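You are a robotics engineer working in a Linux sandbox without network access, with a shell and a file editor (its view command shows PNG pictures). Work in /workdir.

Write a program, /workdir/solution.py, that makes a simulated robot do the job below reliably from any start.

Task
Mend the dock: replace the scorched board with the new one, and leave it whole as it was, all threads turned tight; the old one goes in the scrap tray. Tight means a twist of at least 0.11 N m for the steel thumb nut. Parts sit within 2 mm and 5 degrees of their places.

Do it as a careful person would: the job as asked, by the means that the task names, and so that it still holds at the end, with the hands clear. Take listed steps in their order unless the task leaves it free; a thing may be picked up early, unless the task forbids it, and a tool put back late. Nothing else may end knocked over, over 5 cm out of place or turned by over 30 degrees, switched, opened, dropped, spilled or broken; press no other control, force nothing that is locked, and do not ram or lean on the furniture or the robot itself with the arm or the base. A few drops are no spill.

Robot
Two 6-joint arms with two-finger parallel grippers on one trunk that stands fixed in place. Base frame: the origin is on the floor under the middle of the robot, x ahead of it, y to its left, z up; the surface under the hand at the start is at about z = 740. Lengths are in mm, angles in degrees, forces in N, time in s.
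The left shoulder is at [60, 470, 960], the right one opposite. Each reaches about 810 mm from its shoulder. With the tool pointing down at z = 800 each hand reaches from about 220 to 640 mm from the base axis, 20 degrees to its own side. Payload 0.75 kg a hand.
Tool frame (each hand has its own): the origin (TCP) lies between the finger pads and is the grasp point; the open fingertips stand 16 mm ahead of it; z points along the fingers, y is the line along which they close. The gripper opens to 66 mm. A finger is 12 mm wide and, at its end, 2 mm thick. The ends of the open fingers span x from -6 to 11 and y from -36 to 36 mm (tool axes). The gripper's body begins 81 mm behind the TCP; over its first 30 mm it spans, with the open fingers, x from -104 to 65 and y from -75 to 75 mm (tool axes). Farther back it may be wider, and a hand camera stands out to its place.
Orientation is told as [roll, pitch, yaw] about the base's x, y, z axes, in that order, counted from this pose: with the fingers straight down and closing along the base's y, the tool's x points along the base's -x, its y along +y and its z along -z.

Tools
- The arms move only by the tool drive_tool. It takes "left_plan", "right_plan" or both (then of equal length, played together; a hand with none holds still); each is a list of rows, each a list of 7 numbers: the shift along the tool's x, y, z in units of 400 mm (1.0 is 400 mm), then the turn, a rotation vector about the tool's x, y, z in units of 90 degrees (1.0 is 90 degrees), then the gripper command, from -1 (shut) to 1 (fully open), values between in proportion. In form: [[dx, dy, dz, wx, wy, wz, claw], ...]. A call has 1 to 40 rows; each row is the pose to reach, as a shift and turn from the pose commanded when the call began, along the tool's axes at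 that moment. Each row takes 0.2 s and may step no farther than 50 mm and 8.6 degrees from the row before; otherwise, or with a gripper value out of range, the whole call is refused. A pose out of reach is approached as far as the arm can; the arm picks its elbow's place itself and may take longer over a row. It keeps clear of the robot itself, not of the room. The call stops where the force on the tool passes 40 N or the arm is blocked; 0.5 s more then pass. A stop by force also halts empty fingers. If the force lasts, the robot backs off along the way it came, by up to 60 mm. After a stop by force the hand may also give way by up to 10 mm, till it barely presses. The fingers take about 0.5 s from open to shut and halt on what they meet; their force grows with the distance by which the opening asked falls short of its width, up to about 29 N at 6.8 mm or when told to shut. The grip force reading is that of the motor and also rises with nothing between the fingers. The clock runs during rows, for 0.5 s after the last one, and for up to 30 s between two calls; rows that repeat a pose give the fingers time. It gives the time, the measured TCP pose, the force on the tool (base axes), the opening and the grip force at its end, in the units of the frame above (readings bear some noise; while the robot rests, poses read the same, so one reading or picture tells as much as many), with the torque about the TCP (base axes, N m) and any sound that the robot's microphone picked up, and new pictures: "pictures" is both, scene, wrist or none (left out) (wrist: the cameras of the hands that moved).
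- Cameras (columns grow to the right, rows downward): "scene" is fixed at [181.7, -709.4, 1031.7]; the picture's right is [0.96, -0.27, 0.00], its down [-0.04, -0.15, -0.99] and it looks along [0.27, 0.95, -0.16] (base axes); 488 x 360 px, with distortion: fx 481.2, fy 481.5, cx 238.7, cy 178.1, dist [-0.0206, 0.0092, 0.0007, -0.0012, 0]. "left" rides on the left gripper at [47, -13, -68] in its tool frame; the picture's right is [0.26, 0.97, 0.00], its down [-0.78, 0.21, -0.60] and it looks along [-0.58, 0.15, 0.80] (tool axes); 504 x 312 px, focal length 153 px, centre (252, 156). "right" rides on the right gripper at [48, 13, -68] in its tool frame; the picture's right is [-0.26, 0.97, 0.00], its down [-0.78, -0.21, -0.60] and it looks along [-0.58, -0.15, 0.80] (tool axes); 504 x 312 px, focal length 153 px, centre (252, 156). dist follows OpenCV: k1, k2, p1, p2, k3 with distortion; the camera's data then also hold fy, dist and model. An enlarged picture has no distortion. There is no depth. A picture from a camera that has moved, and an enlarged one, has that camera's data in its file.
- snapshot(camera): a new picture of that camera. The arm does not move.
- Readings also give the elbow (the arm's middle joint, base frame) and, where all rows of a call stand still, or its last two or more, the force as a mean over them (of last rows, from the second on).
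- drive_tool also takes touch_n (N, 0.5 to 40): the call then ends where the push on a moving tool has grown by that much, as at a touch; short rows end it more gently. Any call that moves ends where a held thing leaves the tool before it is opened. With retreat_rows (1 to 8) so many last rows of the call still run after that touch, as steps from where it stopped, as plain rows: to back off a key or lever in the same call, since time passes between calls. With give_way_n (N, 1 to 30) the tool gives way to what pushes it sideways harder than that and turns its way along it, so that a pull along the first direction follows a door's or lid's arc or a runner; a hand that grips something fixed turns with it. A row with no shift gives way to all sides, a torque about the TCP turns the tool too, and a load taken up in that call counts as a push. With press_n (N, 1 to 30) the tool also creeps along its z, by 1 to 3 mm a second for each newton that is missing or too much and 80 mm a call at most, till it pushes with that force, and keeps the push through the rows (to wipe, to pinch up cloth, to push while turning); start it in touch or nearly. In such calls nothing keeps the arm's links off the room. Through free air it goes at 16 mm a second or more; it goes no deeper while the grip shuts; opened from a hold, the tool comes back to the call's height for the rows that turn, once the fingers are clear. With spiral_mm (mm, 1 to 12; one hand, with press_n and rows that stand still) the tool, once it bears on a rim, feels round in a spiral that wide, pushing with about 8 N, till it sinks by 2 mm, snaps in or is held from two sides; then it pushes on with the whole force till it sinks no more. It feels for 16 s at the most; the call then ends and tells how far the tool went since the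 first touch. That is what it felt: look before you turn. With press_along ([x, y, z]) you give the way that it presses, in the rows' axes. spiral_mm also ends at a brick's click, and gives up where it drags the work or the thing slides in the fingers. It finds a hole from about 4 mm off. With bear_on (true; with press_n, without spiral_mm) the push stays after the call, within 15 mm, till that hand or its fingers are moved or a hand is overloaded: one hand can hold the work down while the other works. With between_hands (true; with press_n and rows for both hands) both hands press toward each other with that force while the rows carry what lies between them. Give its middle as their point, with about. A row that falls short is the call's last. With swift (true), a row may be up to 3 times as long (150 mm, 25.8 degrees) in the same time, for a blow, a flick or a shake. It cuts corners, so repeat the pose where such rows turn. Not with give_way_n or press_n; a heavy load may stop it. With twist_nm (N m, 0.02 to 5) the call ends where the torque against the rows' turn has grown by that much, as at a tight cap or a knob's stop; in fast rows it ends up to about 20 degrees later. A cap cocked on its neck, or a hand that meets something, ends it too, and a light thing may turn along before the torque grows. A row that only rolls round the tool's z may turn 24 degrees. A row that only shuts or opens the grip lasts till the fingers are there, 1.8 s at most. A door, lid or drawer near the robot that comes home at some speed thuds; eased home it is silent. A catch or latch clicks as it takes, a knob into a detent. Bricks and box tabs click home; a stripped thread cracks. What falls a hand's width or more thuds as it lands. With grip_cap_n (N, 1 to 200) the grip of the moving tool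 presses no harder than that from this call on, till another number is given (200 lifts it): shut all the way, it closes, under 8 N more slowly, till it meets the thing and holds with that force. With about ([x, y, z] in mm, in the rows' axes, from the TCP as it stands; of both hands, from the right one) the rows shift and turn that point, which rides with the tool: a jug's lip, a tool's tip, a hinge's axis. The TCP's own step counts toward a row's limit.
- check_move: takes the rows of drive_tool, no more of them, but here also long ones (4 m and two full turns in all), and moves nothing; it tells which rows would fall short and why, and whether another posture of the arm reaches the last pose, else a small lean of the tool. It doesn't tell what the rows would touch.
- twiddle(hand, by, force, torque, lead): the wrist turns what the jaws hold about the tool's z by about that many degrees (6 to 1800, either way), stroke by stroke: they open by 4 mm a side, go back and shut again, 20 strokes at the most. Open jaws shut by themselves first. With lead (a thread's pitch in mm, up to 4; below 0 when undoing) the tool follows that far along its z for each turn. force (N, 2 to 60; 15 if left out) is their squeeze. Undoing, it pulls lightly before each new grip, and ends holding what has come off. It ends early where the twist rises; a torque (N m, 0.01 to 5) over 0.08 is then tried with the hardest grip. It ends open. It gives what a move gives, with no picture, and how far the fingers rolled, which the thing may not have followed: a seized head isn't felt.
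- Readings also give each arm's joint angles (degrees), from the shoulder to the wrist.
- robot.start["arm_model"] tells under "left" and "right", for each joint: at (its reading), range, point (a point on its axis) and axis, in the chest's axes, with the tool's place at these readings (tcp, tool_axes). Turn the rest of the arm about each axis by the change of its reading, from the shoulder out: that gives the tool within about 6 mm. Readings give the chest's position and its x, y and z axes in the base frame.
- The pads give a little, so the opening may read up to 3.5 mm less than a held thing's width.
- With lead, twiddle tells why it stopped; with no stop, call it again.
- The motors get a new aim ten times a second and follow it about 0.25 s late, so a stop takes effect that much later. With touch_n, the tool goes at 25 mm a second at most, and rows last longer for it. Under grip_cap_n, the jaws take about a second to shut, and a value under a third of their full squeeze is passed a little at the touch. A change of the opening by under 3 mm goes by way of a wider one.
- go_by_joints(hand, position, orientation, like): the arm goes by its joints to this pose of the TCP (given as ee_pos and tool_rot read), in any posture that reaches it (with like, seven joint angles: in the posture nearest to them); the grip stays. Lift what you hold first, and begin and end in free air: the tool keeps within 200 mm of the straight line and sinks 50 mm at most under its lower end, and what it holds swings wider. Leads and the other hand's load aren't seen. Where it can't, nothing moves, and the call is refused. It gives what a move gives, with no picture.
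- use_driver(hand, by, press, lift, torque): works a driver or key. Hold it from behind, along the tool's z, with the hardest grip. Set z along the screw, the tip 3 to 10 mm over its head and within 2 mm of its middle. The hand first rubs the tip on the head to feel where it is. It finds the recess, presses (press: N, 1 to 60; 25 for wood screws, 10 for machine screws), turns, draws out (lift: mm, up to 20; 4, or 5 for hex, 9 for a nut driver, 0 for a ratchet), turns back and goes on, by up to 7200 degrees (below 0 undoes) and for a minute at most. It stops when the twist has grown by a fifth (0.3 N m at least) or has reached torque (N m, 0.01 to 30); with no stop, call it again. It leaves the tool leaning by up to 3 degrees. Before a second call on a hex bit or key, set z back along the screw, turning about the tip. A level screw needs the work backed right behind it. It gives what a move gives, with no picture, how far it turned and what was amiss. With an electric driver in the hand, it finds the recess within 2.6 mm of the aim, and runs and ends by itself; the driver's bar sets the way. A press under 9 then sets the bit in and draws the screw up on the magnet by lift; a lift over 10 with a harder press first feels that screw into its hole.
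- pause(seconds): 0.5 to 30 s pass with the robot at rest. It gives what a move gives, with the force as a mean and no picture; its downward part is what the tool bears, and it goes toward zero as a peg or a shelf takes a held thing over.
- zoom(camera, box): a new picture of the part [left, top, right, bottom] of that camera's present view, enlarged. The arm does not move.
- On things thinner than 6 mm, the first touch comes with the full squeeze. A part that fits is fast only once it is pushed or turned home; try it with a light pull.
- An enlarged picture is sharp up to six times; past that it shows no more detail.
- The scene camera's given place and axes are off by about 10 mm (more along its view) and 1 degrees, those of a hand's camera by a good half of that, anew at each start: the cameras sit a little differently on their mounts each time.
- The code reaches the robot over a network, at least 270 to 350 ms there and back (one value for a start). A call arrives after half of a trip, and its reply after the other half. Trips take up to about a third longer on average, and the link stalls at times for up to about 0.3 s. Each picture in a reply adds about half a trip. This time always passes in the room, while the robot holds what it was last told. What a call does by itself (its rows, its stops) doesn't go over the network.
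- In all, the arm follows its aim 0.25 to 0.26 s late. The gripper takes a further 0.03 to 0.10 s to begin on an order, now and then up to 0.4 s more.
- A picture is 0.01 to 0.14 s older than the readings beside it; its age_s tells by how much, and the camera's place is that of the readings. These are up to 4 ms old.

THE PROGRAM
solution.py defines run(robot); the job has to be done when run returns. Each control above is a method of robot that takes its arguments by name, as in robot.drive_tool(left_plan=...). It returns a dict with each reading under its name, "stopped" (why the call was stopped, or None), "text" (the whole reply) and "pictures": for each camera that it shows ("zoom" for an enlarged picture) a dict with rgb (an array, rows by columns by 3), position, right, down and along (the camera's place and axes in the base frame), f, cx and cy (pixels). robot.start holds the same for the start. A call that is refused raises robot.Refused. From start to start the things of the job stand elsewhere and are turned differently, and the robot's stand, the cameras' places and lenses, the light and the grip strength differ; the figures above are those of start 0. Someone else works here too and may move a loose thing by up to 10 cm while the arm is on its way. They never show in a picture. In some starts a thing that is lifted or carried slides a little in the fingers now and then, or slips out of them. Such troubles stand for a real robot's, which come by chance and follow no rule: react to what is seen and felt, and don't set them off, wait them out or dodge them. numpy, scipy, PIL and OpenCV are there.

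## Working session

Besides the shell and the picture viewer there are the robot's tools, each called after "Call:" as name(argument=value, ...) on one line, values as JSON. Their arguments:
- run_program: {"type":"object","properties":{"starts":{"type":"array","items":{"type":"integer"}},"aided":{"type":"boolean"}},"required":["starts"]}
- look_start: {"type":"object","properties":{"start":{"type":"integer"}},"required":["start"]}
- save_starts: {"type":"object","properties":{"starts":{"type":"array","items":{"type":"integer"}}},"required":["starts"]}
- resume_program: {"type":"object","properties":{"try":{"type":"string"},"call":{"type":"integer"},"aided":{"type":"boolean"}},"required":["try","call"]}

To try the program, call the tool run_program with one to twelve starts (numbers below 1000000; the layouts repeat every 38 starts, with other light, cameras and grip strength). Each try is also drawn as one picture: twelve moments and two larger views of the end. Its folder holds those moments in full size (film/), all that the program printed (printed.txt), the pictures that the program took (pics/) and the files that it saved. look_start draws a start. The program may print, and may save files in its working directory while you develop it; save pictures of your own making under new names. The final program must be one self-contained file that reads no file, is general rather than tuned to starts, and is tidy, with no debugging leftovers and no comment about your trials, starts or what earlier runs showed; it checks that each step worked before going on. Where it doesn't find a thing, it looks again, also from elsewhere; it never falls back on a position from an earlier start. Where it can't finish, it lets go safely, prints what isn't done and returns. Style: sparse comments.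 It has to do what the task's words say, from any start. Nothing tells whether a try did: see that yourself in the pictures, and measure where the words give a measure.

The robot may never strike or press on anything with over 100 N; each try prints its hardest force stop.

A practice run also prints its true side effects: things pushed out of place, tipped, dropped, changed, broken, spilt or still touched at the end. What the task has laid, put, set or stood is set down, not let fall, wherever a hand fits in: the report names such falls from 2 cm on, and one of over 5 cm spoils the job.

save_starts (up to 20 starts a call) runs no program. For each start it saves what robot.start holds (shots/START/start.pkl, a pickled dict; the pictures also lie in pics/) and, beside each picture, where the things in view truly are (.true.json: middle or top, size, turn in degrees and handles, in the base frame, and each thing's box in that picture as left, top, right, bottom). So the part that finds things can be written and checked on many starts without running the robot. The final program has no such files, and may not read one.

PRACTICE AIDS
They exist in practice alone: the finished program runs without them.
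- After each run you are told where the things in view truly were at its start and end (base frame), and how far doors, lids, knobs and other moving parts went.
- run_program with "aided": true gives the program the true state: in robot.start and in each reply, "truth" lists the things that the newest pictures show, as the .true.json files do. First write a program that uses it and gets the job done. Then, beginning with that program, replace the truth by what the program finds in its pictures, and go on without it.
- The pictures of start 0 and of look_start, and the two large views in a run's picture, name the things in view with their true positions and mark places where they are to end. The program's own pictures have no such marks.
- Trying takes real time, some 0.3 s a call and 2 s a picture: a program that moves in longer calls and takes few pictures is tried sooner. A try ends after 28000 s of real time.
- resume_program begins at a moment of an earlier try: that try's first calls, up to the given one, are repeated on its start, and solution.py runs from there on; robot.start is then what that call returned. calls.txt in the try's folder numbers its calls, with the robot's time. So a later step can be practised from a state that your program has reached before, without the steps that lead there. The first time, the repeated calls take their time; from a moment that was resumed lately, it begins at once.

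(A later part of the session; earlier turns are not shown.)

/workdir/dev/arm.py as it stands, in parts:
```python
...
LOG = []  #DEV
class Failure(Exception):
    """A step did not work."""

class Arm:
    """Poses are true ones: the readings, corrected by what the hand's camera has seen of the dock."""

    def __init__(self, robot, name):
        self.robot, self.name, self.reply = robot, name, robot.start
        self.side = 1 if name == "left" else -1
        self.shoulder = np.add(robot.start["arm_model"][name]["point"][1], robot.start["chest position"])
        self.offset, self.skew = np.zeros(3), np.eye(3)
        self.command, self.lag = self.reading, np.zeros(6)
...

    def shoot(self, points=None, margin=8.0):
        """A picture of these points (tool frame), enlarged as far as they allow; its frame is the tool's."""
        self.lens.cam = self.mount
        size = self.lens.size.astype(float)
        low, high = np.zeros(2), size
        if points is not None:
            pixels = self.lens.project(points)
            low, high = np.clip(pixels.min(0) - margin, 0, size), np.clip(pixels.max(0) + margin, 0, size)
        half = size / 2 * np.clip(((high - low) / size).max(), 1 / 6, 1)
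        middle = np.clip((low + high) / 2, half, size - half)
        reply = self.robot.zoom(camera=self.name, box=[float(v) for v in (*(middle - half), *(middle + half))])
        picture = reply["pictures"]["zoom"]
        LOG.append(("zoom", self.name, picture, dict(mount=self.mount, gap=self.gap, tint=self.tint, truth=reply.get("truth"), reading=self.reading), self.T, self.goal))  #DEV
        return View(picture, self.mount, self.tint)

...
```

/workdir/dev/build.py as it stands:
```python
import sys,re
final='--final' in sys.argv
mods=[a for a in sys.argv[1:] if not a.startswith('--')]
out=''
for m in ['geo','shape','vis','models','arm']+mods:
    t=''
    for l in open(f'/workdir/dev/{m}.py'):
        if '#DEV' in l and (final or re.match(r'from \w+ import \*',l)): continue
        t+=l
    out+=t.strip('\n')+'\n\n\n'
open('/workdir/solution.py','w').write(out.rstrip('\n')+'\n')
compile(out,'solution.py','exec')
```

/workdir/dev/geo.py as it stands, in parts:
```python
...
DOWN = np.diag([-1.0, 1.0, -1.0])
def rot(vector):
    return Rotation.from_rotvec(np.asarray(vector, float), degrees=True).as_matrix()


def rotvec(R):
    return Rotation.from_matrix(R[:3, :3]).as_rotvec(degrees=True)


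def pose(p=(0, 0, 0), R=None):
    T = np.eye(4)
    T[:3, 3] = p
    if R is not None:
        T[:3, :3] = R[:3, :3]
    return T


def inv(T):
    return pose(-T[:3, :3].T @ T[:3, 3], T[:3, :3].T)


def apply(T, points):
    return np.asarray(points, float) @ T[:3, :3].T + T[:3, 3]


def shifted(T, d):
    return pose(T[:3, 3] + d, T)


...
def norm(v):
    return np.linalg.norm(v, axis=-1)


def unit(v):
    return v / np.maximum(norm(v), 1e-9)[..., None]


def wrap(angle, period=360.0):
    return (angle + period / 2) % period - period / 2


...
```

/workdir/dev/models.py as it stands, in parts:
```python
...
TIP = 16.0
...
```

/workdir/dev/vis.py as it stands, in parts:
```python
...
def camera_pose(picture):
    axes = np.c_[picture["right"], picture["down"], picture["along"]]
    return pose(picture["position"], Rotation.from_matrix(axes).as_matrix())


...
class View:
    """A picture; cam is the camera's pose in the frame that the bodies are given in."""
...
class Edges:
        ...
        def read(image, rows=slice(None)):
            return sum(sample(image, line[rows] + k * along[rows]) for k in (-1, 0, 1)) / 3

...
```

```bash
cd /workdir/dev; cat > /workdir/tmp/k1.py <<'EOF'
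import sys; sys.path.insert(0,'/workdir/dev')
from lib0 import *
np.set_printoptions(precision=2,suppress=True,linewidth=200)
L=pickle.load(open('/workdir/runs/008_start0/L.pkl','rb'))
for l in L: print(l[0],l[1],l[3]-l[2],l[5]-l[4],l[6],l[3]-np.delete(l[8],2))
L=pickle.load(open('/workdir/runs/006_start0/L.pkl','rb'))
for l in L[:22]: print(l[0],l[1],l[3]-l[2],l[5]-l[4],l[6])
EOF
python3 /workdir/tmp/k1.py
```

```text
go 1.9 [ 0.18  0.08  0.01 -0.37  0.98 -0.23] [-2.8  2.2 -0.7] [-4.9, 4.4, 0.4] [-0.02 -0.05 -0.06 -0.04 -0.01  0.01]
go 3.6 [ 0.17  0.23 -1.03 -0.3   1.5  -0.14] [-0.7 -0.1  3. ] [0.1, -0.6, 1.2] [-0.04  0.09 -0.14  0.03  0.08 -0.01]
tiny 4.6 [ 0.17  0.2  -0.89 -0.3   1.39 -0.14] [-0.9   0.1   2.61] [0.7, -1.5, 1.2] [-0.04 -0.05  0.01  0.03 -0.02 -0.01]
tiny 5.7 [ 0.19  0.17 -0.76 -0.37  1.36 -0.1 ] [-1.2   0.5   2.22] [0.4, -0.5, 2.3] [-0.02 -0.07  0.14 -0.04 -0.06  0.03]
tiny 6.8 [ 0.19  0.19 -0.73 -0.37  1.32 -0.1 ] [-1.2   0.5   1.93] [0.2, 0.1, 1.3] [-0.02 -0.05  0.06 -0.04 -0.1   0.03]
tiny 7.8 [ 0.16  0.23 -0.76 -0.3   1.38 -0.15] [-1.3   0.6   1.74] [-0.3, -0.9, 1.5] [-0.04 -0.02  0.03  0.03 -0.04 -0.02]
tiny 8.9 [ 0.17  0.29 -0.82 -0.3   1.38 -0.14] [-1.2   0.4   1.45] [-2.3, 1.5, 1.9] [-0.03  0.05 -0.03  0.03 -0.04 -0.01]
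tiny 9.9 [ 0.17  0.31 -0.81 -0.3   1.35 -0.14] [-1.2   0.4   1.26] [-0.7, 1.4, 0.7] [-0.03  0.06 -0.01  0.03 -0.07 -0.01]
tiny 11.0 [ 0.16  0.3  -0.77 -0.3   1.31 -0.15] [-1.2   0.5   1.07] [-2.2, 1.0, 1.4] [-0.04 -0.04  0.03  0.03 -0.02 -0.02]
tiny 12.1 [ 0.19  0.36 -0.86 -0.37  1.41 -0.1 ] [-1.2   0.5   0.98] [-1.9, 1.3, 0.5] [-0.02  0.02 -0.06 -0.04  0.08  0.03]
tiny 13.2 [ 0.18  0.34 -0.75 -0.37  1.33 -0.11] [-1.3   0.7   0.69] [-1.4, 1.8, 1.5] [-0.02 -0.01  0.05 -0.04  0.    0.02]
tiny 14.2 [ 0.18  0.34 -0.74 -0.37  1.32 -0.11] [-1.3  0.7  0.6] [-1.2, 1.5, 0.7] [-0.02  0.    0.05 -0.04 -0.01  0.02]
tiny 15.3 [ 0.18  0.34 -0.7  -0.37  1.28 -0.12] [-1.3   0.8   0.41] [-2.5, 1.0, 0.7] [-0.03 -0.    0.1  -0.04 -0.05  0.02]
tiny 16.3 [ 0.18  0.35 -0.69 -0.37  1.27 -0.12] [-1.3   0.8   0.32] [-2.2, 0.9, 1.7] [-0.03  0.01  0.1  -0.04 -0.07  0.02]
0.3 17.4 [ 0.18  0.33 -0.71 -0.37  1.29 -0.12] [-1.3   0.8   0.52] [0.0, 1.8, 1.0] [-0.03 -0.09  0.11 -0.04 -0.08  0.02]
0.3 18.4 [ 0.16  0.38 -0.86 -0.3   1.47 -0.16] [-1.3   0.7   0.82] [0.1, 1.0, 1.4] [-0.05 -0.02 -0.01  0.03  0.05 -0.03]
0.3 19.5 [ 0.15  0.36 -0.84 -0.3   1.47 -0.17] [-1.3   0.8   0.92] [-0.1, 1.1, 1.3] [-0.06 -0.02  0.03  0.03  0.01 -0.03]
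0.3 20.6 [ 0.16  0.36 -0.88 -0.3   1.51 -0.16] [-1.3   0.7   1.12] [0.3, 0.5, 1.3] [-0.05  0.    0.01  0.03  0.   -0.02]
0.3 21.6 [ 0.15  0.34 -0.86 -0.3   1.51 -0.17] [-1.3   0.8   1.22] [-0.6, -0.6, 1.5] [ 0.04  0.   -0.05  0.03 -0.04 -0.03]
0.3 22.7 [ 0.13  0.35 -0.94 -0.3   1.58 -0.18] [-1.1   0.8   1.52] [0.9, 0.2, 1.7] [ 0.03  0.03 -0.1   0.03  0.09 -0.05]
0.3 23.8 [ 0.13  0.35 -0.97 -0.3   1.6  -0.19] [-1.    0.8   1.62] [0.2, -0.5, 1.5] [ 0.02  0.06 -0.12  0.03  0.07 -0.06]
0.3 24.8 [ 0.13  0.35 -0.98 -0.3   1.48 -0.18] [-0.7   0.4   1.72] [0.6, -0.4, 0.8] [ 0.03  0.07 -0.1   0.03  0.1  -0.05]
0.3 25.9 [ 0.11  0.31 -0.89 -0.3   1.43 -0.2 ] [-0.7   0.7   1.62] [-0.3, 0.1, 1.6] [ 0.   -0.04  0.01  0.03  0.01 -0.07]
0.3 26.9 [ 0.11  0.27 -0.84 -0.3   1.41 -0.2 ] [-0.8   0.8   1.72] [0.6, 0.3, 2.1] [ 0.   -0.06  0.08  0.03 -0.05 -0.07]
0.3 28.0 [ 0.14  0.31 -0.86 -0.37  1.32 -0.14] [-0.6   0.5   1.42] [1.7, -0.8, 0.9] [ 0.04  0.   -0.02 -0.04  0.02 -0.01]
0.3 29.1 [ 0.14  0.31 -0.86 -0.37  1.33 -0.14] [-0.6   0.5   1.52] [0.8, -0.8, 2.0] [ 0.04  0.02 -0.   -0.04 -0.01 -0.01]
1 30.1 [ 0.14  0.24 -0.89 -0.37  1.28 -0.14] [-0.3   0.2   2.22] [0.3, -1.5, 2.3] [ 0.04  0.02 -0.05 -0.04 -0.01 -0.01]
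1 31.2 [ 0.13  0.26 -1.02 -0.3   1.47 -0.18] [-0.4   0.1   2.72] [-1.3, 0.2, 2.3] [ 0.03  0.01 -0.11  0.03  0.04 -0.04]
1 32.2 [ 0.13  0.21 -0.93 -0.3   1.29 -0.18] [-0.2  -0.1   2.72] [0.7, 0.2, 2.8] [ 0.03  0.04  0.04  0.03 -0.08 -0.04]
1 33.3 [ 0.13  0.16 -0.89 -0.3   1.29 -0.18] [-0.3   0.    2.92] [0.5, -0.7, 2.9] [ 0.03 -0.04  0.05  0.03 -0.02 -0.04]
1 34.4 [ 0.12  0.18 -1.   -0.3   1.38 -0.18] [-0.1  -0.1   3.32] [0.6, -1.0, 2.2] [ 0.02 -0.05  0.01  0.03 -0.07 -0.05]
1 35.4 [ 0.12  0.16 -1.01 -0.3   1.42 -0.08] [-0.1  -0.1   3.62] [0.5, -0.8, 2.8] [ 0.02 -0.   -0.04  0.03 -0.07  0.05]
1 36.5 [ 0.12  0.34 -1.05 -0.3   1.42 -0.08] [-0.2   0.    2.12] [-0.6, 0.2, 1.0] [ 0.02 -0.05 -0.    0.03 -0.02  0.05]
1 37.5 [ 0.13  0.33 -1.17 -0.3   1.55 -0.07] [-0.1  -0.2   2.82] [-0.4, -0.7, 1.3] [ 0.03  0.02 -0.07  0.03  0.08  0.06]
1 38.6 [ 0.15  0.3  -1.09 -0.37  1.42 -0.03] [ 0.   -0.2   2.62] [-0.7, -1.2, 1.9] [ 0.04 -0.03 -0.02 -0.04 -0.09  0.1 ]
1 39.7 [ 0.11  0.39 -1.23 -0.3   1.55 -0.1 ] [ 0.2  -0.2   2.52] [0.8, -0.5, 0.7] [ 0.    0.03 -0.1   0.03  0.1   0.04]
1 40.7 [ 0.12  0.32 -1.25 -0.3   1.63 -0.09] [ 0.1  -0.2   3.22] [0.2, -0.3, 0.3] [ 0.01  0.04 -0.05  0.03  0.04  0.04]
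1 41.8 [ 0.16  0.25 -1.09 -0.38  1.48 -0.02] [-0.1  -0.2   3.12] [-0.3, -1.3, 1.9] [ 0.05  0.04 -0.02 -0.04  0.05  0.11]
1touch 42.9 [ 0.12  0.32 -1.12 -0.3   1.51 -0.08] [-0.1  -0.1   2.62] [-0.8, -0.2, 1.8] [ 0.02 -0.01  0.    0.03  0.04  0.05]
1touch 43.9 [ 0.13  0.29 -1.14 -0.3   1.41 -0.07] [ 0.2  -0.5   2.92] [0.5, -0.3, 1.2] [ 0.03  0.04 -0.05  0.03  0.01  0.06]
1touch 45.0 [ 0.12  0.23 -0.74 -0.3   1.21 -0.08] [-0.6   0.5   1.52] [0.2, -0.7, 1.5] [ 0.01 -0.04  0.    0.03 -0.03  0.05]
1touch 46.0 [ 0.1   0.26 -0.75 -0.3   1.34 -0.1 ] [-0.8   0.9   1.32] [-1.6, 0.6, 1.3] [-0.   -0.04  0.05  0.03 -0.04  0.03]
1touch 47.1 [ 0.11  0.24 -0.88 -0.3   1.49 -0.09] [-0.7   0.7   2.12] [-1.0, 0.3, 1.7] [ 0.    0.02 -0.02  0.03 -0.03  0.04]
1touch 48.2 [ 0.13  0.23 -0.95 -0.38  1.5  -0.04] [-0.4   0.5   2.62] [-0.2, 0.1, 2.3] [ 0.02 -0.02 -0.03 -0.05  0.05  0.09]
1touch 49.2 [ 0.11  0.14 -0.84 -0.3   1.4  -0.09] [-0.5   0.5   2.82] [-0.2, -0.2, 2.2] [ 0.   -0.02  0.04  0.03  0.02  0.04]
1touch 50.3 [ 0.12  0.14 -0.86 -0.38  1.35 -0.05] [-0.2   0.4   2.92] [0.0, -0.9, 2.2] [ 0.01  0.06 -0.02 -0.05  0.03  0.08]
1touch 51.4 [ 0.14  0.16 -0.91 -0.38  1.39 -0.03] [-0.2   0.2   3.02] [0.8, -0.5, 2.6] [ 0.03  0.06 -0.03 -0.05  0.03  0.1 ]
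1touch 52.4 [ 0.16  0.11 -0.83 -0.38  1.35 -0.01] [-0.5   0.2   3.02] [0.9, -0.7, 1.6] [ 0.05 -0.01  0.01 -0.05 -0.04  0.12]
1touch 53.5 [ 0.14  0.14 -0.92 -0.38  1.42 -0.03] [-0.2   0.2   3.22] [0.1, 0.0, 1.6] [ 0.03 -0.   -0.03 -0.05 -0.01  0.1 ]
1touch 54.5 [ 0.12  0.13 -0.92 -0.38  1.43 -0.05] [-0.1   0.3   3.32] [0.0, 0.5, 2.9] [ 0.01 -0.03  0.03 -0.05 -0.03  0.08]
go 57.5 [ 0.14  0.76 -0.92 -0.37  1.36 -0.06] [-1.   1.  -2.3] [1.8, -2.6, 1.8] [ 0.03  0.01 -0.03 -0.04 -0.05  0.08]
1slow 59.3 [ 0.09  0.68 -0.84 -0.3   1.29 -0.12] [-0.9  1.1 -2. ] [1.7, -2.4, 1.7] [-0.01  0.    0.02  0.03 -0.07  0.01]
1slow 61.2 [ 0.12  0.63 -0.92 -0.37  1.34 -0.07] [-0.7  0.9 -1.2] [-0.3, -0.2, 1.5] [ 0.01  0.02  0.02 -0.04 -0.06  0.06]
1slow 63.0 [ 0.12  0.55 -0.91 -0.37  1.42 -0.07] [-0.8  1.  -0.5] [1.1, 0.5, 1.9] [ 0.01  0.01  0.1  -0.04 -0.13  0.06]
1slow 64.9 [ 0.12  0.55 -0.89 -0.3   1.33 -0.09] [-0.8  0.7 -0.6] [1.2, -1.8, 1.5] [ 0.01 -0.02 -0.01  0.03  0.04  0.04]
1slow 66.8 [ 0.14  0.46 -0.84 -0.37  1.3  -0.04] [-0.8  0.7  0. ] [-1.3, 1.0, 1.1] [ 0.04 -0.04  0.02 -0.04 -0.03  0.09]
1slow 68.6 [ 0.12  0.41 -0.92 -0.37  1.42 -0.07] [-0.6  0.8  0.8] [-0.5, 1.0, 1.2] [ 0.01 -0.01  0.   -0.04 -0.05  0.07]
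1slow 70.5 [ 0.09  0.4  -1.04 -0.3   1.48 -0.12] [-0.3  0.5  1.5] [0.3, 0.5, 2.5] [-0.01  0.05 -0.05  0.03  0.07  0.02]
1slow 72.4 [ 0.13  0.34 -0.99 -0.37  1.42 -0.06] [-0.3  0.4  1.8] [0.5, 0.2, 0.6] [ 0.02  0.06 -0.03 -0.04 -0.03  0.08]
1slow 74.2 [ 0.12  0.27 -0.97 -0.37  1.33 -0.06] [0.  0.2 2.3] [0.9, -0.4, 0.5] [ 0.01 -0.04  0.06 -0.04 -0.06  0.07]
1slow 76.1 [ 0.12  0.27 -1.07 -0.3   1.5  -0.09] [-0.2  0.1  2.8] [-0.7, -0.6, 2.6] [ 0.01  0.04 -0.07  0.03  0.07  0.04]
1slow 78.0 [ 0.14  0.26 -0.97 -0.37  1.35 -0.05] [-0.1  0.1  2.5] [0.8, -1.2, 1.4] [ 0.03 -0.01  0.09 -0.04 -0.02  0.09]
1slow 79.8 [ 0.14  0.33 -1.07 -0.37  1.38 -0.05] [ 0.1 -0.1  2.3] [0.0, 0.3, 1.3] [ 0.03  0.04 -0.04 -0.04 -0.03 -0.01]
3 81.3 [ 0.11  0.23 -0.88 -0.3   1.36 -0.09] [-0.4  0.4  2.3] [1.4, -1.5, 1.7] [ 0.    0.06 -0.07  0.03  0.03 -0.06]
3 82.8 [ 0.1   0.24 -1.08 -0.38  1.47 -0.08] [0.3 0.2 3.1] [0.5, 0.4, 2.2] [-0.01  0.01 -0.08 -0.04  0.03 -0.05]
3 84.2 [ 0.12  0.37 -1.24 -0.38  1.5  -0.05] [ 0.5 -0.3  2.7] [0.0, 0.3, 1.2] [ 0.01  0.07 -0.16 -0.04  0.05 -0.02]
3 85.7 [ 0.11  0.19 -0.95 -0.3   1.46 -0.09] [-0.3  0.3  2.9] [-0.2, 0.6, 2.3] [ 0.    0.03 -0.    0.03  0.   -0.06]
3 87.1 [ 0.12  0.2  -1.03 -0.38  1.46 -0.05] [0.1 0.1 3.2] [1.3, -0.8, 2.2] [ 0.01 -0.02 -0.02 -0.05 -0.   -0.02]
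3 88.6 [ 0.12  0.11 -0.85 -0.38  1.37 -0.04] [-0.2  0.4  3.1] [0.7, -0.3, 2.5] [ 0.01  0.04  0.02 -0.05  0.01 -0.01]
3 90.1 [ 0.12  0.29 -0.96 -0.31  1.38 -0.07] [-0.2  0.1  2. ] [-0.5, 0.3, 1.8] [ 0.01  0.07 -0.05  0.03  0.01 -0.04]
3 91.5 [ 0.11  0.29 -0.99 -0.31  1.41 -0.08] [-0.1  0.1  2.2] [-0.7, 0.2, 0.9] [ 0.    0.01  0.06  0.03 -0.05 -0.05]
grip 93.0 [ 0.14  0.29 -0.92 -0.31  1.34 -0.05] [-0.4  0.   1.8] [0.0, -0.2, 1.1] [ 0.03  0.02  0.04 -0.07 -0.02 -0.02]
grip 94.2 [ 0.14  0.37 -1.03 -0.23  1.44 -0.08] [-0.5 -0.2  1.6] [0.2, 0.3, 1.8] [ 0.03  0.   -0.08 -0.1   0.08 -0.05]
grip 95.5 [ 0.11  0.35 -0.43 -0.16  0.79 -0.13] [-1.2  0.5 -1.1] [1.0, -1.2, 1.1] [ 0.   -0.02  0.03  0.08  0.03 -0.1 ]
grip 96.8 [ 0.11  0.4  -0.49 -0.08  1.14 -0.17] [-2.1  1.1 -1.3] [-3.0, 3.3, 0.7] [-0.    0.03 -0.03  0.05  0.08 -0.04]
grip 98.0 [ 0.1   0.43 -0.51 -0.08  1.14 -0.18] [-2.   1.1 -1.4] [0.1, 1.5, 0.4] [-0.01  0.05 -0.05  0.05  0.08 -0.04]
grip 99.1 [ 0.09  0.42 -0.48 -0.08  1.12 -0.18] [-2.   1.2 -1.5] [-0.3, 0.6, 0.6] [-0.02  0.05 -0.02  0.05  0.06 -0.05]
grip 100.3 [ 0.09  0.43 -0.47 -0.08  1.11 -0.18] [-2.   1.2 -1.6] [-0.3, 0.5, 1.1] [-0.02  0.06 -0.01  0.05  0.05 -0.05]
grip 101.4 [ 0.08  0.42 -0.44 -0.08  1.08 -0.19] [-2.   1.3 -1.7] [-1.9, 2.0, 0.9] [-0.02  0.05  0.02  0.05  0.02 -0.06]
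redo 105.5 [ 0.12  0.15 -0.85 -0.15  1.26 -0.14] [-0.6 -0.2  2.8] [1.2, -1.3, 1.5] [ 0.01  0.02  0.05 -0.02 -0.07 -0.  ]
redo 109.4 [ 0.09  0.13 -0.99 -0.15  1.42 -0.16] [-0.3 -0.2  3.7] [0.1, -0.6, 2.2] [-0.01 -0.    0.   -0.02 -0.01 -0.03]
redo 113.4 [ 0.09  0.27 -1.16 -0.15  1.46 -0.17] [ 0.1 -0.5  3.3] [0.9, -0.6, 2.8] [-0.02  0.03 -0.07 -0.02  0.02 -0.03]
redo 117.3 [ 0.09  0.15 -0.98 -0.15  1.4  -0.16] [-0.3 -0.2  3.5] [0.1, 0.6, 2.8] [-0.01  0.01 -0.08 -0.02  0.06 -0.03]
redo 121.2 [ 0.1   0.26 -1.08 -0.15  1.39 -0.15] [-0.1 -0.5  3. ] [-0.5, 0.0, 1.8] [-0.01  0.02  0.01 -0.02 -0.04 -0.02]
redo 125.1 [ 0.07  0.16 -1.01 -0.15  1.41 -0.18] [-0.1 -0.1  3.5] [0.0, -0.7, 1.6] [-0.04 -0.07 -0.01 -0.02 -0.02 -0.05]
go 1.9 [ 0.17  0.06  0.02 -0.31  1.05 -0.24] [-3.1  2.4 -0.6] [-4.8, 4.2, 0.7]
still 3.0 [ 0.19  0.17 -0.14 -0.38  1.03 -0.19] [-2.6  1.9 -0.8] [-4.9, 4.2, 0.5]
still 4.0 [ 0.22  0.24 -0.24 -0.38  1.06 -0.16] [-2.6  1.5 -1. ] [-5.0, 4.7, -0.8]
still 5.1 [ 0.22  0.27 -0.29 -0.38  1.08 -0.16] [-2.5  1.4 -1. ] [-4.5, 3.7, 0.0]
still 6.2 [ 0.22  0.29 -0.32 -0.38  1.09 -0.17] [-2.4  1.4 -1. ] [-4.5, 3.7, 0.3]
still 7.2 [ 0.22  0.32 -0.38 -0.38  1.12 -0.17] [-2.3  1.3 -1. ] [-3.1, 4.8, -1.0]
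still 8.3 [ 0.22  0.32 -0.38 -0.38  1.12 -0.17] [-2.3  1.3 -1. ] [-4.0, 3.6, 1.7]
still 9.3 [ 0.22  0.35 -0.43 -0.38  1.14 -0.17] [-2.2  1.2 -1. ] [-3.1, 2.9, 0.4]
still 10.4 [ 0.22  0.35 -0.43 -0.38  1.14 -0.17] [-2.2  1.2 -1. ] [-3.2, 3.4, -0.1]
pause 12.2 [ 0.21  0.37 -0.45 -0.38  1.14 -0.17] [-2.1  1.2 -1.1] [-3.4, 2.9, 1.4]
pause 14.1 [ 0.18  0.35 -0.42 -0.38  1.13 -0.2 ] [-2.   1.4 -1.1] [-3.2, 2.8, 0.2]
pause 16.0 [ 0.18  0.37 -0.45 -0.38  1.14 -0.21] [-1.9  1.4 -1.1] [-2.2, 3.0, 0.2]
pause 17.8 [ 0.18  0.38 -0.45 -0.38  1.13 -0.2 ] [-1.9  1.4 -1.2] [-2.8, 2.1, 0.3]
pause 19.7 [ 0.18  0.38 -0.44 -0.38  1.12 -0.11] [-1.9  1.4 -1.3] [-1.7, 3.0, 0.7]
pause 21.5 [ 0.17  0.41 -0.46 -0.38  1.11 -0.11] [-1.8  1.4 -1.4] [-2.1, 2.0, 1.1]
pause10 32.4 [ 0.16  0.5  -0.52 -0.3   1.15 -0.15] [-1.9  1.3 -2. ] [-0.5, 0.5, 0.0]
still5 34.2 [ 0.15  0.53 -0.54 -0.3   1.14 -0.16] [-1.8  1.3 -2.1] [-0.8, 1.8, 0.5]
still5 36.1 [ 0.15  0.53 -0.53 -0.3   1.13 -0.16] [-1.8  1.3 -2.2] [-0.3, 0.6, 0.5]
still5 38.0 [ 0.18  0.59 -0.62 -0.38  1.23 -0.11] [-1.8  1.3 -2.3] [-1.0, 1.7, 1.5]
still5 39.8 [ 0.18  0.6  -0.61 -0.38  1.22 -0.11] [-1.8  1.3 -2.4] [-2.0, 2.0, -0.3]
j0 40.9 [ 0.08  0.58 -0.59 -0.38  1.2  -0.  ] [-1.25  1.95 -2.4 ] [-2.6, 1.9, 1.1]
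j0 42.0 [-0.02  0.58 -0.59 -0.38  1.2  -0.  ] [-0.61  2.59 -2.4 ] [-2.0, 1.2, -0.1]
```

```bash
cd /workdir/dev; cp arm.py arm_old.py; cat > /workdir/tmp/edit1.py <<'EOF'
s=open('/workdir/dev/arm_old.py').read()
head=s[:s.index('class Arm:')]
tail=s[s.index('    def shoot(self'):]
mid='''class Chain:
    """The six joints of an arm, in the frame of its readings."""

    def __init__(self, start, name):
        model, used = start["arm_model"][name], [0, 1, 3, 4, 5, 6]
        self.home, self.limits = np.array(model["at"])[used], np.array(model["range"])[used]
        self.points = np.array(model["point"])[used] + start["chest position"]
        self.axes = unit(np.array(model["axis"])[used])
        self.tool = pose(np.add(model["tcp"], start["chest position"]),
                         Rotation.from_matrix(np.transpose(model["tool_axes"])).as_matrix())

    def links(self, q):
        T = [np.eye(4)]
        for R, point in zip(rot(self.axes * (q - self.home)[:, None]), self.points):
            T.append(T[-1] @ pose(point - R @ point, R))
        return T

    def forward(self, q):
        return self.links(q)[-1] @ self.tool

    def solve(self, T, q):
        for _ in range(60):
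            links = self.links(q)
            here = links[-1] @ self.tool
            miss = np.r_[T[:3, 3] - here[:3, 3], rotvec(T @ inv(here))]
            if np.abs(miss).max() < 1e-3:
                return np.r_[q[:5], wrap(q[5])]
            axes = np.array([L[:3, :3] @ a for L, a in zip(links, self.axes)])
            levers = here[:3, 3] - np.array([apply(L, p) for L, p in zip(links, self.points)])
            step = np.linalg.lstsq(np.vstack([np.radians(np.cross(axes, levers)).T, axes.T]), miss, rcond=None)[0]
            q = q + step / max(1.0, np.abs(step).max() / 20)
        raise Failure("a pose is out of reach")


class Arm:
    """Poses are true ones: the readings, corrected by what the hand's camera has seen of the dock."""

    def __init__(self, robot, name):
        self.robot, self.name, self.reply = robot, name, robot.start
        self.side = 1 if name == "left" else -1
        self.chain = Chain(robot.start, name)
        self.shoulder = self.chain.points[1]
        self.offset, self.skew = np.zeros(3), np.eye(3)
        self.command, self.goal, self.opening = None, self.reading, 66.0
        # How far each joint's command has to lead it to overcome friction: going down, going up.
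        self.lead = np.array([[-0.2, -1.6, -0.3, -0.35, -0.3, -0.4], [0.2, -0.2, 0.3, 0.35, 0.1, 0.4]])
        picture = robot.start["pictures"][name]
        self.mount = inv(self.reading) @ camera_pose(picture)
        self.lens = View(picture, self.mount)
        self.tint = None

    def get(self, key):
        return np.array(self.reply[f"{self.name}_{key}"], float)

    @property
    def reading(self):
        return pose(self.get("ee_pos"), Rotation.from_euler("xyz", self.get("tool_rot"), degrees=True).as_matrix() @ DOWN)

    @property
    def joints(self):
        return self.chain.solve(self.reading, np.delete(self.get("joint angles"), 2))

    @property
    def T(self):
        T = self.reading
        return pose(T[:3, 3] + self.offset, self.skew @ T[:3, :3])

    @property
    def gap(self):
        return float(self.get("finger_gap"))

    def correct(self, T):
        """Take T as the hand's true pose now."""
        self.offset, self.skew = T[:3, 3] - self.reading[:3, 3], T[:3, :3] @ self.reading[:3, :3].T

    def as_read(self, T):
        return pose(T[:3, 3] - self.offset, self.skew.T @ T[:3, :3])

    def call(self, control, **arguments):
        self.reply = getattr(self.robot, control)(**arguments)
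        LOG.append((control, self.name, {k: v for k, v in arguments.items() if "plan" not in k}, {k: v for k, v in self.reply.items() if k != "pictures"}, self.T, self.goal))  #DEV
        extra = [l for l in self.reply["text"].split("\\n") if not l.startswith(("left_", "right_", "chest", "time"))]  #DEV
        print(f"  [{len(LOG)}] {self.reply['time']} {self.name[0]} {control[:2]} tip", apply(self.T, TIP * Z).round(1), "err", (apply(self.T, TIP * Z) - apply(self.goal, TIP * Z)).round(1), rotvec(self.T @ inv(self.goal)).round(1), "F", self.get("contact_force"), "Tz", self.get("wrist_torque")[2], "q7", self.get("joint angles")[6], "gap", self.gap, self.get("grip_force"), *[e for e in extra if "joints allow" not in e])  #DEV
        return self.reply

    def jump(self, T):
        """Go through free air by an absolute move, after which the commanded pose is known."""
        self.goal, T = T, self.as_read(T)
        q = self.chain.solve(T, self.joints)
        angles = Rotation.from_matrix(T[:3, :3] @ DOWN).as_euler("xyz", degrees=True)
        self.call("go_by_joints", hand=self.name, position=T[:3, 3].tolist(), orientation=angles.tolist(),
                  like=np.insert(q, 2, 0).tolist())
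        self.command = q

    def send(self, path, **options):
        """Play rows (joint commands, opening); tells whether all of them ran."""
        for k in range(0, len(path), 40):
            part, origin = path[k:k + 40], inv(self.chain.forward(self.command))
            steps = [(origin @ self.chain.forward(q), opening) for q, opening in part]
            rows = [[float(v) for v in (*d[:3, 3] / 400, *rotvec(d) / 90, np.clip(opening / 33 - 1, -1, 1))]
                    for d, opening in steps]
            self.call("drive_tool", **{f"{self.name}_plan": rows}, **options)
            self.command, self.opening = part[-1]
            if self.reply["stopped"] or "out of reach" in self.reply["text"]:
                self.command = self.joints
                return False
        return True

    def follow(self, legs, free=True, **options):
        """Go through legs (pose, opening or None, mm a row, rows at least), leading each joint by its friction."""
        q, opening, path = self.joints, self.opening, []
        middle, half = self.lead.mean(0), (self.lead[1] - self.lead[0]) / 2
        way = np.clip((self.command - q - middle) / half, -1, 1)
        for T, wanted, step, least in legs:
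            opening = opening if wanted is None else wanted
            end = self.chain.solve(self.as_read(T), q)
            end[5] = np.clip(end[5], -173, 173)
            d = inv(self.chain.forward(q)) @ self.chain.forward(end)
            turn = np.abs(end - q)
            n = int(np.ceil(max(least, norm(d[:3, 3]) / step, turn[[0, 3, 4, 5]].sum() / 18, turn[:5].max() / 5)))
            for k in range(1, n + 1):
                way = np.clip(way + (end - q) / n / 0.1, -1, 1)
                path.append((q + (end - q) * k / n + middle + half * way, opening))
            q, self.goal = end, T
        done = self.send(path, swift=True, **options)
        if done and free:
            miss = q - self.joints
            print("      q", q, "way", way, "miss", miss, "lead", self.command - self.joints)  #DEV
            for j in np.flatnonzero(np.abs(way) == 1):
                self.lead[int(way[j] > 0), j] += 0.5 * np.clip(miss[j], -0.8, 0.8)
            self.lead = self.lead.mean(0) + np.outer((-1, 1), np.maximum((self.lead[1] - self.lead[0]) / 2, 0.05))
        return done

    def move(self, T=None, opening=None, step=30.0, rows=1, **options):
        return self.follow([(self.goal if T is None else T, opening, step, rows)], **options)

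    def error(self, point):
        return np.r_[apply(self.goal, point) - apply(self.T, point), rotvec(self.goal @ inv(self.T))]

'''
open('/workdir/dev/arm.py','w').write(head+mid+tail)
EOF
python3 /workdir/tmp/edit1.py
cat > e3.py <<'EOF'
from arm import *  #DEV
import pickle
np.set_printoptions(precision=2,suppress=True,linewidth=200)
def run(robot):
    a,b=Arm(robot,'left'),Arm(robot,'right')
    if a.reading[2,3]%1<.5: a,b=b,a
    b.jump(pose((280,400*b.side,980),DOWN))
    a.jump(pose((380,200*a.side,900),DOWN))
    for r,az,yaw in ((520,-48,-40),(590,-52,30),(400,-30,-90),(560,-60,0),(600,-55,0)):
        G=pose(a.shoulder*(1,1,0)+rot(az*a.side*Z)@X*r+Z*835,rot(yaw*a.side*Z)@DOWN)
        print('R',r)
        a.move(shifted(G,25*Z),opening=22)
        a.move(shifted(G,12*Z),step=4)
        a.move(shifted(G,6*Z),step=2)
        a.move(shifted(G,3*Z),step=1.5)
        a.move(G,step=1.5)
        a.move(G,rows=2); a.move(G,rows=2)
        print('side')
        for d in ((1,0,0),(1,1,0),(-1,1,0),(0,0,0)):
            a.move(shifted(G,d),rows=3); a.move(rows=2)
        print('up')
        for h in (3,6,15): a.move(shifted(G,h*Z),step=1.5+h/6)
        a.move(G,step=3)
        a.move(shifted(G,10*Z),step=3)
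EOF
python3 build.py e3
```

```text
(no output)
```

Call:
run_program(starts=[0,3], aided=true)

```text
start 0: the program crashed; ended at 123 s after 82 calls; force stops 0; side effects: none; picture: runs/011_start0/film.png
truly, at the start (base frame, mm): new board middle [465.0, -90.0, 748.0], turned -156.0 degrees; dock cover middle [380.0, 45.0, 768.0], turned -90.0 degrees; steel thumb nut middle [380.0, 100.0, 784.0], turned -90.0 degrees; steel thumb nut middle [380.0, -5.0, 784.0], turned -90.0 degrees; scrap tray top [405.0, 204.0, 744.0], turned 13.0 degrees; scrap tray middle [405.0, 204.0, 750.0], turned 13.0 degrees; dock base middle [380.0, 45.0, 766.0], turned -90.0 degrees; dock leaflet middle [655.0, -64.0, 873.0], turned -95.0 degrees; middle frame middle [490.0, -480.0, 751.0], turned -92.0 degrees
truly, at the end (base frame, mm): new board middle [465.0, -90.0, 748.0], turned -156.0 degrees; dock cover middle [380.0, 45.0, 768.0], turned -90.0 degrees; steel thumb nut middle [380.0, 100.0, 784.0], turned -90.0 degrees; steel thumb nut middle [380.0, -5.0, 784.0], turned -90.0 degrees; scrap tray top [405.0, 204.0, 744.0], turned 13.0 degrees; dock base middle [380.0, 45.0, 766.0], turned -90.0 degrees; scrap tray middle [405.0, 204.0, 750.0], turned 13.0 degrees; dock leaflet middle [655.0, -64.0, 873.0], turned -95.0 degrees
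 22.4 0.0
      q [60.   50.2  53.58  0.05 76.24 59.94] way [-1.   -1.    0.99  1.   -0.05 -1.  ] miss [-0.09 -0.13  0.19 -0.04 -0.19  0.12] lead [-0.25 -2.37  0.01  0.1  -0.19 -0.07]
up
  [78] 116.8 r dr tip [340.3  15.7 822.9] err [0.3 0.7 0.9] [ 0.4 -0.1  0. ] F [ 3.5  7.3 -2.4] Tz 0.02 q7 59.9 gap 22.4 0.1
      q [60.   50.01 53.37  0.05 76.65 59.94] way [-1.   -1.    0.73  0.5   1.    0.74] miss [ 0.04  0.24 -0.29 -0.12  0.44  0.06] lead [-0.17 -2.06 -0.54 -0.08  0.5   0.13]
  [79] 117.8 r dr tip [340.3  14.2 826.5] err [ 0.3 -0.7  1.5] [-0.2  0.1  0. ] F [ 0.   0.3 -1.5] Tz -0.02 q7 59.9 gap 22.4 0.1
      q [60.   49.82 53.15  0.05 77.06 59.94] way [-0.5  -0.32 -1.   -1.    1.    1.  ] miss [ 0.06 -0.    0.29  0.01 -0.52  0.05] lead [-0.07 -1.63 -0.45 -0.17 -0.24  0.15]
  [80] 119.1 r dr tip [340.6  13.9 831.6] err [ 0.6 -1.1 -2.4] [-0.5  0.   0. ] F [ 0.4  1.7 -2.9] Tz -0.02 q7 59.9 gap 22.4 0.1
      q [60.   49.27 52.43  0.05 78.32 59.94] way [ 0.54 -1.   -1.   -0.81  1.    1.  ] miss [ 0.01 -0.41  0.31  0.26 -0.34 -0.04] lead [ 0.01 -2.59 -0.28  0.11 -0.3   0.09]
  [81] 121.0 r dr tip [340.8  15.3 821.6] err [0.8 0.3 2.6] [ 0.2 -0.1  0. ] F [1.4 1.  1.9] Tz 0.02 q7 59.9 gap 22.4 0.1
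      q [60.   50.2  53.58  0.05 76.24 59.94] way [ 0.79  1.    1.    1.   -1.    0.44] miss [ 0.06  0.22  0.09 -0.01 -0.09  0.07] lead [ 0.09 -0.34 -0.08  0.1  -0.23  0.11]
  [82] 122.4 r dr tip [339.4  15.1 829. ] err [-0.6  0.1  0. ] [0.  0.1 0. ] F [ 2.7  4.7 -3.1] Tz -0.02 q7 60.0 gap 22.4 0.0
      q [60.   49.57 52.84  0.05 77.62 59.94] way [ 1.   -1.   -1.    0.81  1.    1.  ] miss [-0.03  0.   -0.01 -0.09 -0.05 -0.01] lead [ 0.02 -2.38 -0.45 -0.01 -0.09  0.1 ]
R 600
Traceback (most recent call last):
  File "solution.py", line 597, in run
    a.move(shifted(G,25*Z),opening=22)
    ~~~~~~^^^^^^^^^^^^^^^^^^^^^^^^^^^^
  File "solution.py", line 544, in move
    return self.follow([(self.goal if T is None else T, opening, step, rows)], **options)
           ~~~~~~~~~~~^^^^^^^^^^^^^^^^^^^^^^^^^^^^^^^^^^^^^^^^^^^^^^^^^^^^^^^^^^^^^^^^^^^
  File "solution.py", line 525, in follow
    end = self.chain.solve(self.as_read(T), q)
  File "solution.py", line 441, in solve
    raise Failure("a pose is out of reach")
<run_path>.Failure: a pose is out of reach

start 3: the program crashed; ended at 122 s after 82 calls; force stops 0; side effects: none; picture: runs/011_start3/film.png
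truly, at the start (base frame, mm): new board middle [263.0, 157.0, 748.0], turned 141.0 degrees; dock cover middle [380.0, 145.0, 768.0], turned -90.0 degrees; steel thumb nut middle [380.0, 200.0, 784.0], turned -90.0 degrees; steel thumb nut middle [380.0, 95.0, 784.0], turned -90.0 degrees; scrap tray top [495.0, 259.0, 744.0], turned -103.0 degrees; dock base middle [380.0, 145.0, 766.0], turned -90.0 degrees; scrap tray middle [495.0, 259.0, 750.0], turned -103.0 degrees; dock leaflet middle [689.0, 88.0, 873.0], turned -98.0 degrees
truly, at the end (base frame, mm): new board middle [263.0, 157.0, 748.0], turned 141.0 degrees; dock cover middle [380.0, 145.0, 768.0], turned -90.0 degrees; steel thumb nut middle [380.0, 200.0, 784.0], turned -90.0 degrees; steel thumb nut middle [380.0, 95.0, 784.0], turned -90.0 degrees; scrap tray top [495.0, 259.0, 744.0], turned -103.0 degrees; dock base middle [380.0, 145.0, 766.0], turned -90.0 degrees; middle frame middle [490.0, -380.0, 751.0], turned -92.0 degrees; scrap tray middle [495.0, 259.0, 750.0], turned -103.0 degrees; dock leaflet middle [689.0, 88.0, 873.0], turned -98.0 degrees; back shell middle [495.0, -600.0, 763.0], turned -90.0 degrees; screen unit middle [620.0, -390.0, 746.0], turned -88.0 degrees
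.0 gap 22.2 0.1
      q [59.99 50.23 53.55  0.04 76.25 59.93] way [ 1.   -0.52 -0.52  0.26 -1.   -0.63] miss [ 0.   -0.24  0.29 -0.04 -0.18  0.01] lead [ 0.19 -1.92 -0.36  0.03 -0.3  -0.05]
up
  [78] 116.2 l dr tip [339.4 -13.6 821.3] err [-0.5  1.2 -0.7] [ 0.2  0.1 -0. ] F [ 3.4 -4.7 -1.7] Tz -0.02 q7 60.0 gap 22.2 0.1
      q [59.99 50.03 53.33  0.04 76.66 59.93] way [ 1.   -1.    1.   -0.37  1.   -0.45] miss [ 0.01  0.09 -0.3   0.01 -0.01  0.01] lead [ 0.2  -2.01 -0.57 -0.01  0.22 -0.03]
  [79] 117.4 l dr tip [338.7 -14.  824.2] err [-1.2  0.9 -0.8] [0.4 0.1 0.1] F [ 2.5 -4.5 -2. ] Tz -0.01 q7 60.1 gap 22.2 0.0
      q [59.99 49.84 53.11  0.04 77.07 59.93] way [ 1.   -1.   -1.   -0.14  1.   -0.3 ] miss [-0.11 -0.08 -0.    0.11 -0.31 -0.23] lead [ 0.09 -2.14 -0.77  0.12 -0.09 -0.25]
  [80] 118.9 l dr tip [339.5 -13.4 832.5] err [-0.4  1.5 -1.5] [0.1 0.2 0.1] F [ 1.2 -2.2 -1.8] Tz 0.02 q7 59.9 gap 22.2 0.1
      q [59.99 49.3  52.39  0.04 78.34 59.93] way [-0.38 -1.   -1.    1.    1.   -1.  ] miss [ 0.09  0.13 -0.54 -0.13  0.22  0.02] lead [-0.   -1.97 -1.31  0.06  0.29 -0.09]
  [81] 120.7 l dr tip [340.4 -16.1 820.3] err [ 0.5 -1.2  1.3] [-0.3 -0.   0.1] F [ 0.7 -0.7  0.7] Tz -0.01 q7 59.9 gap 22.2 0.0
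      q [59.99 50.23 53.55  0.04 76.25 59.93] way [ 1.    1.    1.   -0.78 -1.   -0.74] miss [ 0.04 -0.    0.26 -0.15  0.   -0.02] lead [ 0.18 -0.32 -0.16 -0.25 -0.2  -0.09]
  [82] 122.2 l dr tip [340.2 -16.  829.8] err [ 0.3 -1.1  0.8] [-0.2 -0.2 -0.1] F [ 1.2 -1.6 -3. ] Tz 0.02 q7 59.9 gap 22.2 0.0
      q [59.99 49.6  52.8   0.04 77.63 59.93] way [ 1. -1. -1. -1.  1. -1.] miss [-0.06  0.04  0.08  0.07  0.15  0.02] lead [ 0.1  -2.   -0.95 -0.05  0.33 -0.07]
R 600
Traceback (most recent call last):
  File "solution.py", line 597, in run
    a.move(shifted(G,25*Z),opening=22)
    ~~~~~~^^^^^^^^^^^^^^^^^^^^^^^^^^^^
  File "solution.py", line 544, in move
    return self.follow([(self.goal if T is None else T, opening, step, rows)], **options)
           ~~~~~~~~~~~^^^^^^^^^^^^^^^^^^^^^^^^^^^^^^^^^^^^^^^^^^^^^^^^^^^^^^^^^^^^^^^^^^^
  File "solution.py", line 525, in follow
    end = self.chain.solve(self.as_read(T), q)
  File "solution.py", line 441, in solve
    raise Failure("a pose is out of reach")
<run_path>.Failure: a pose is out of reach
```

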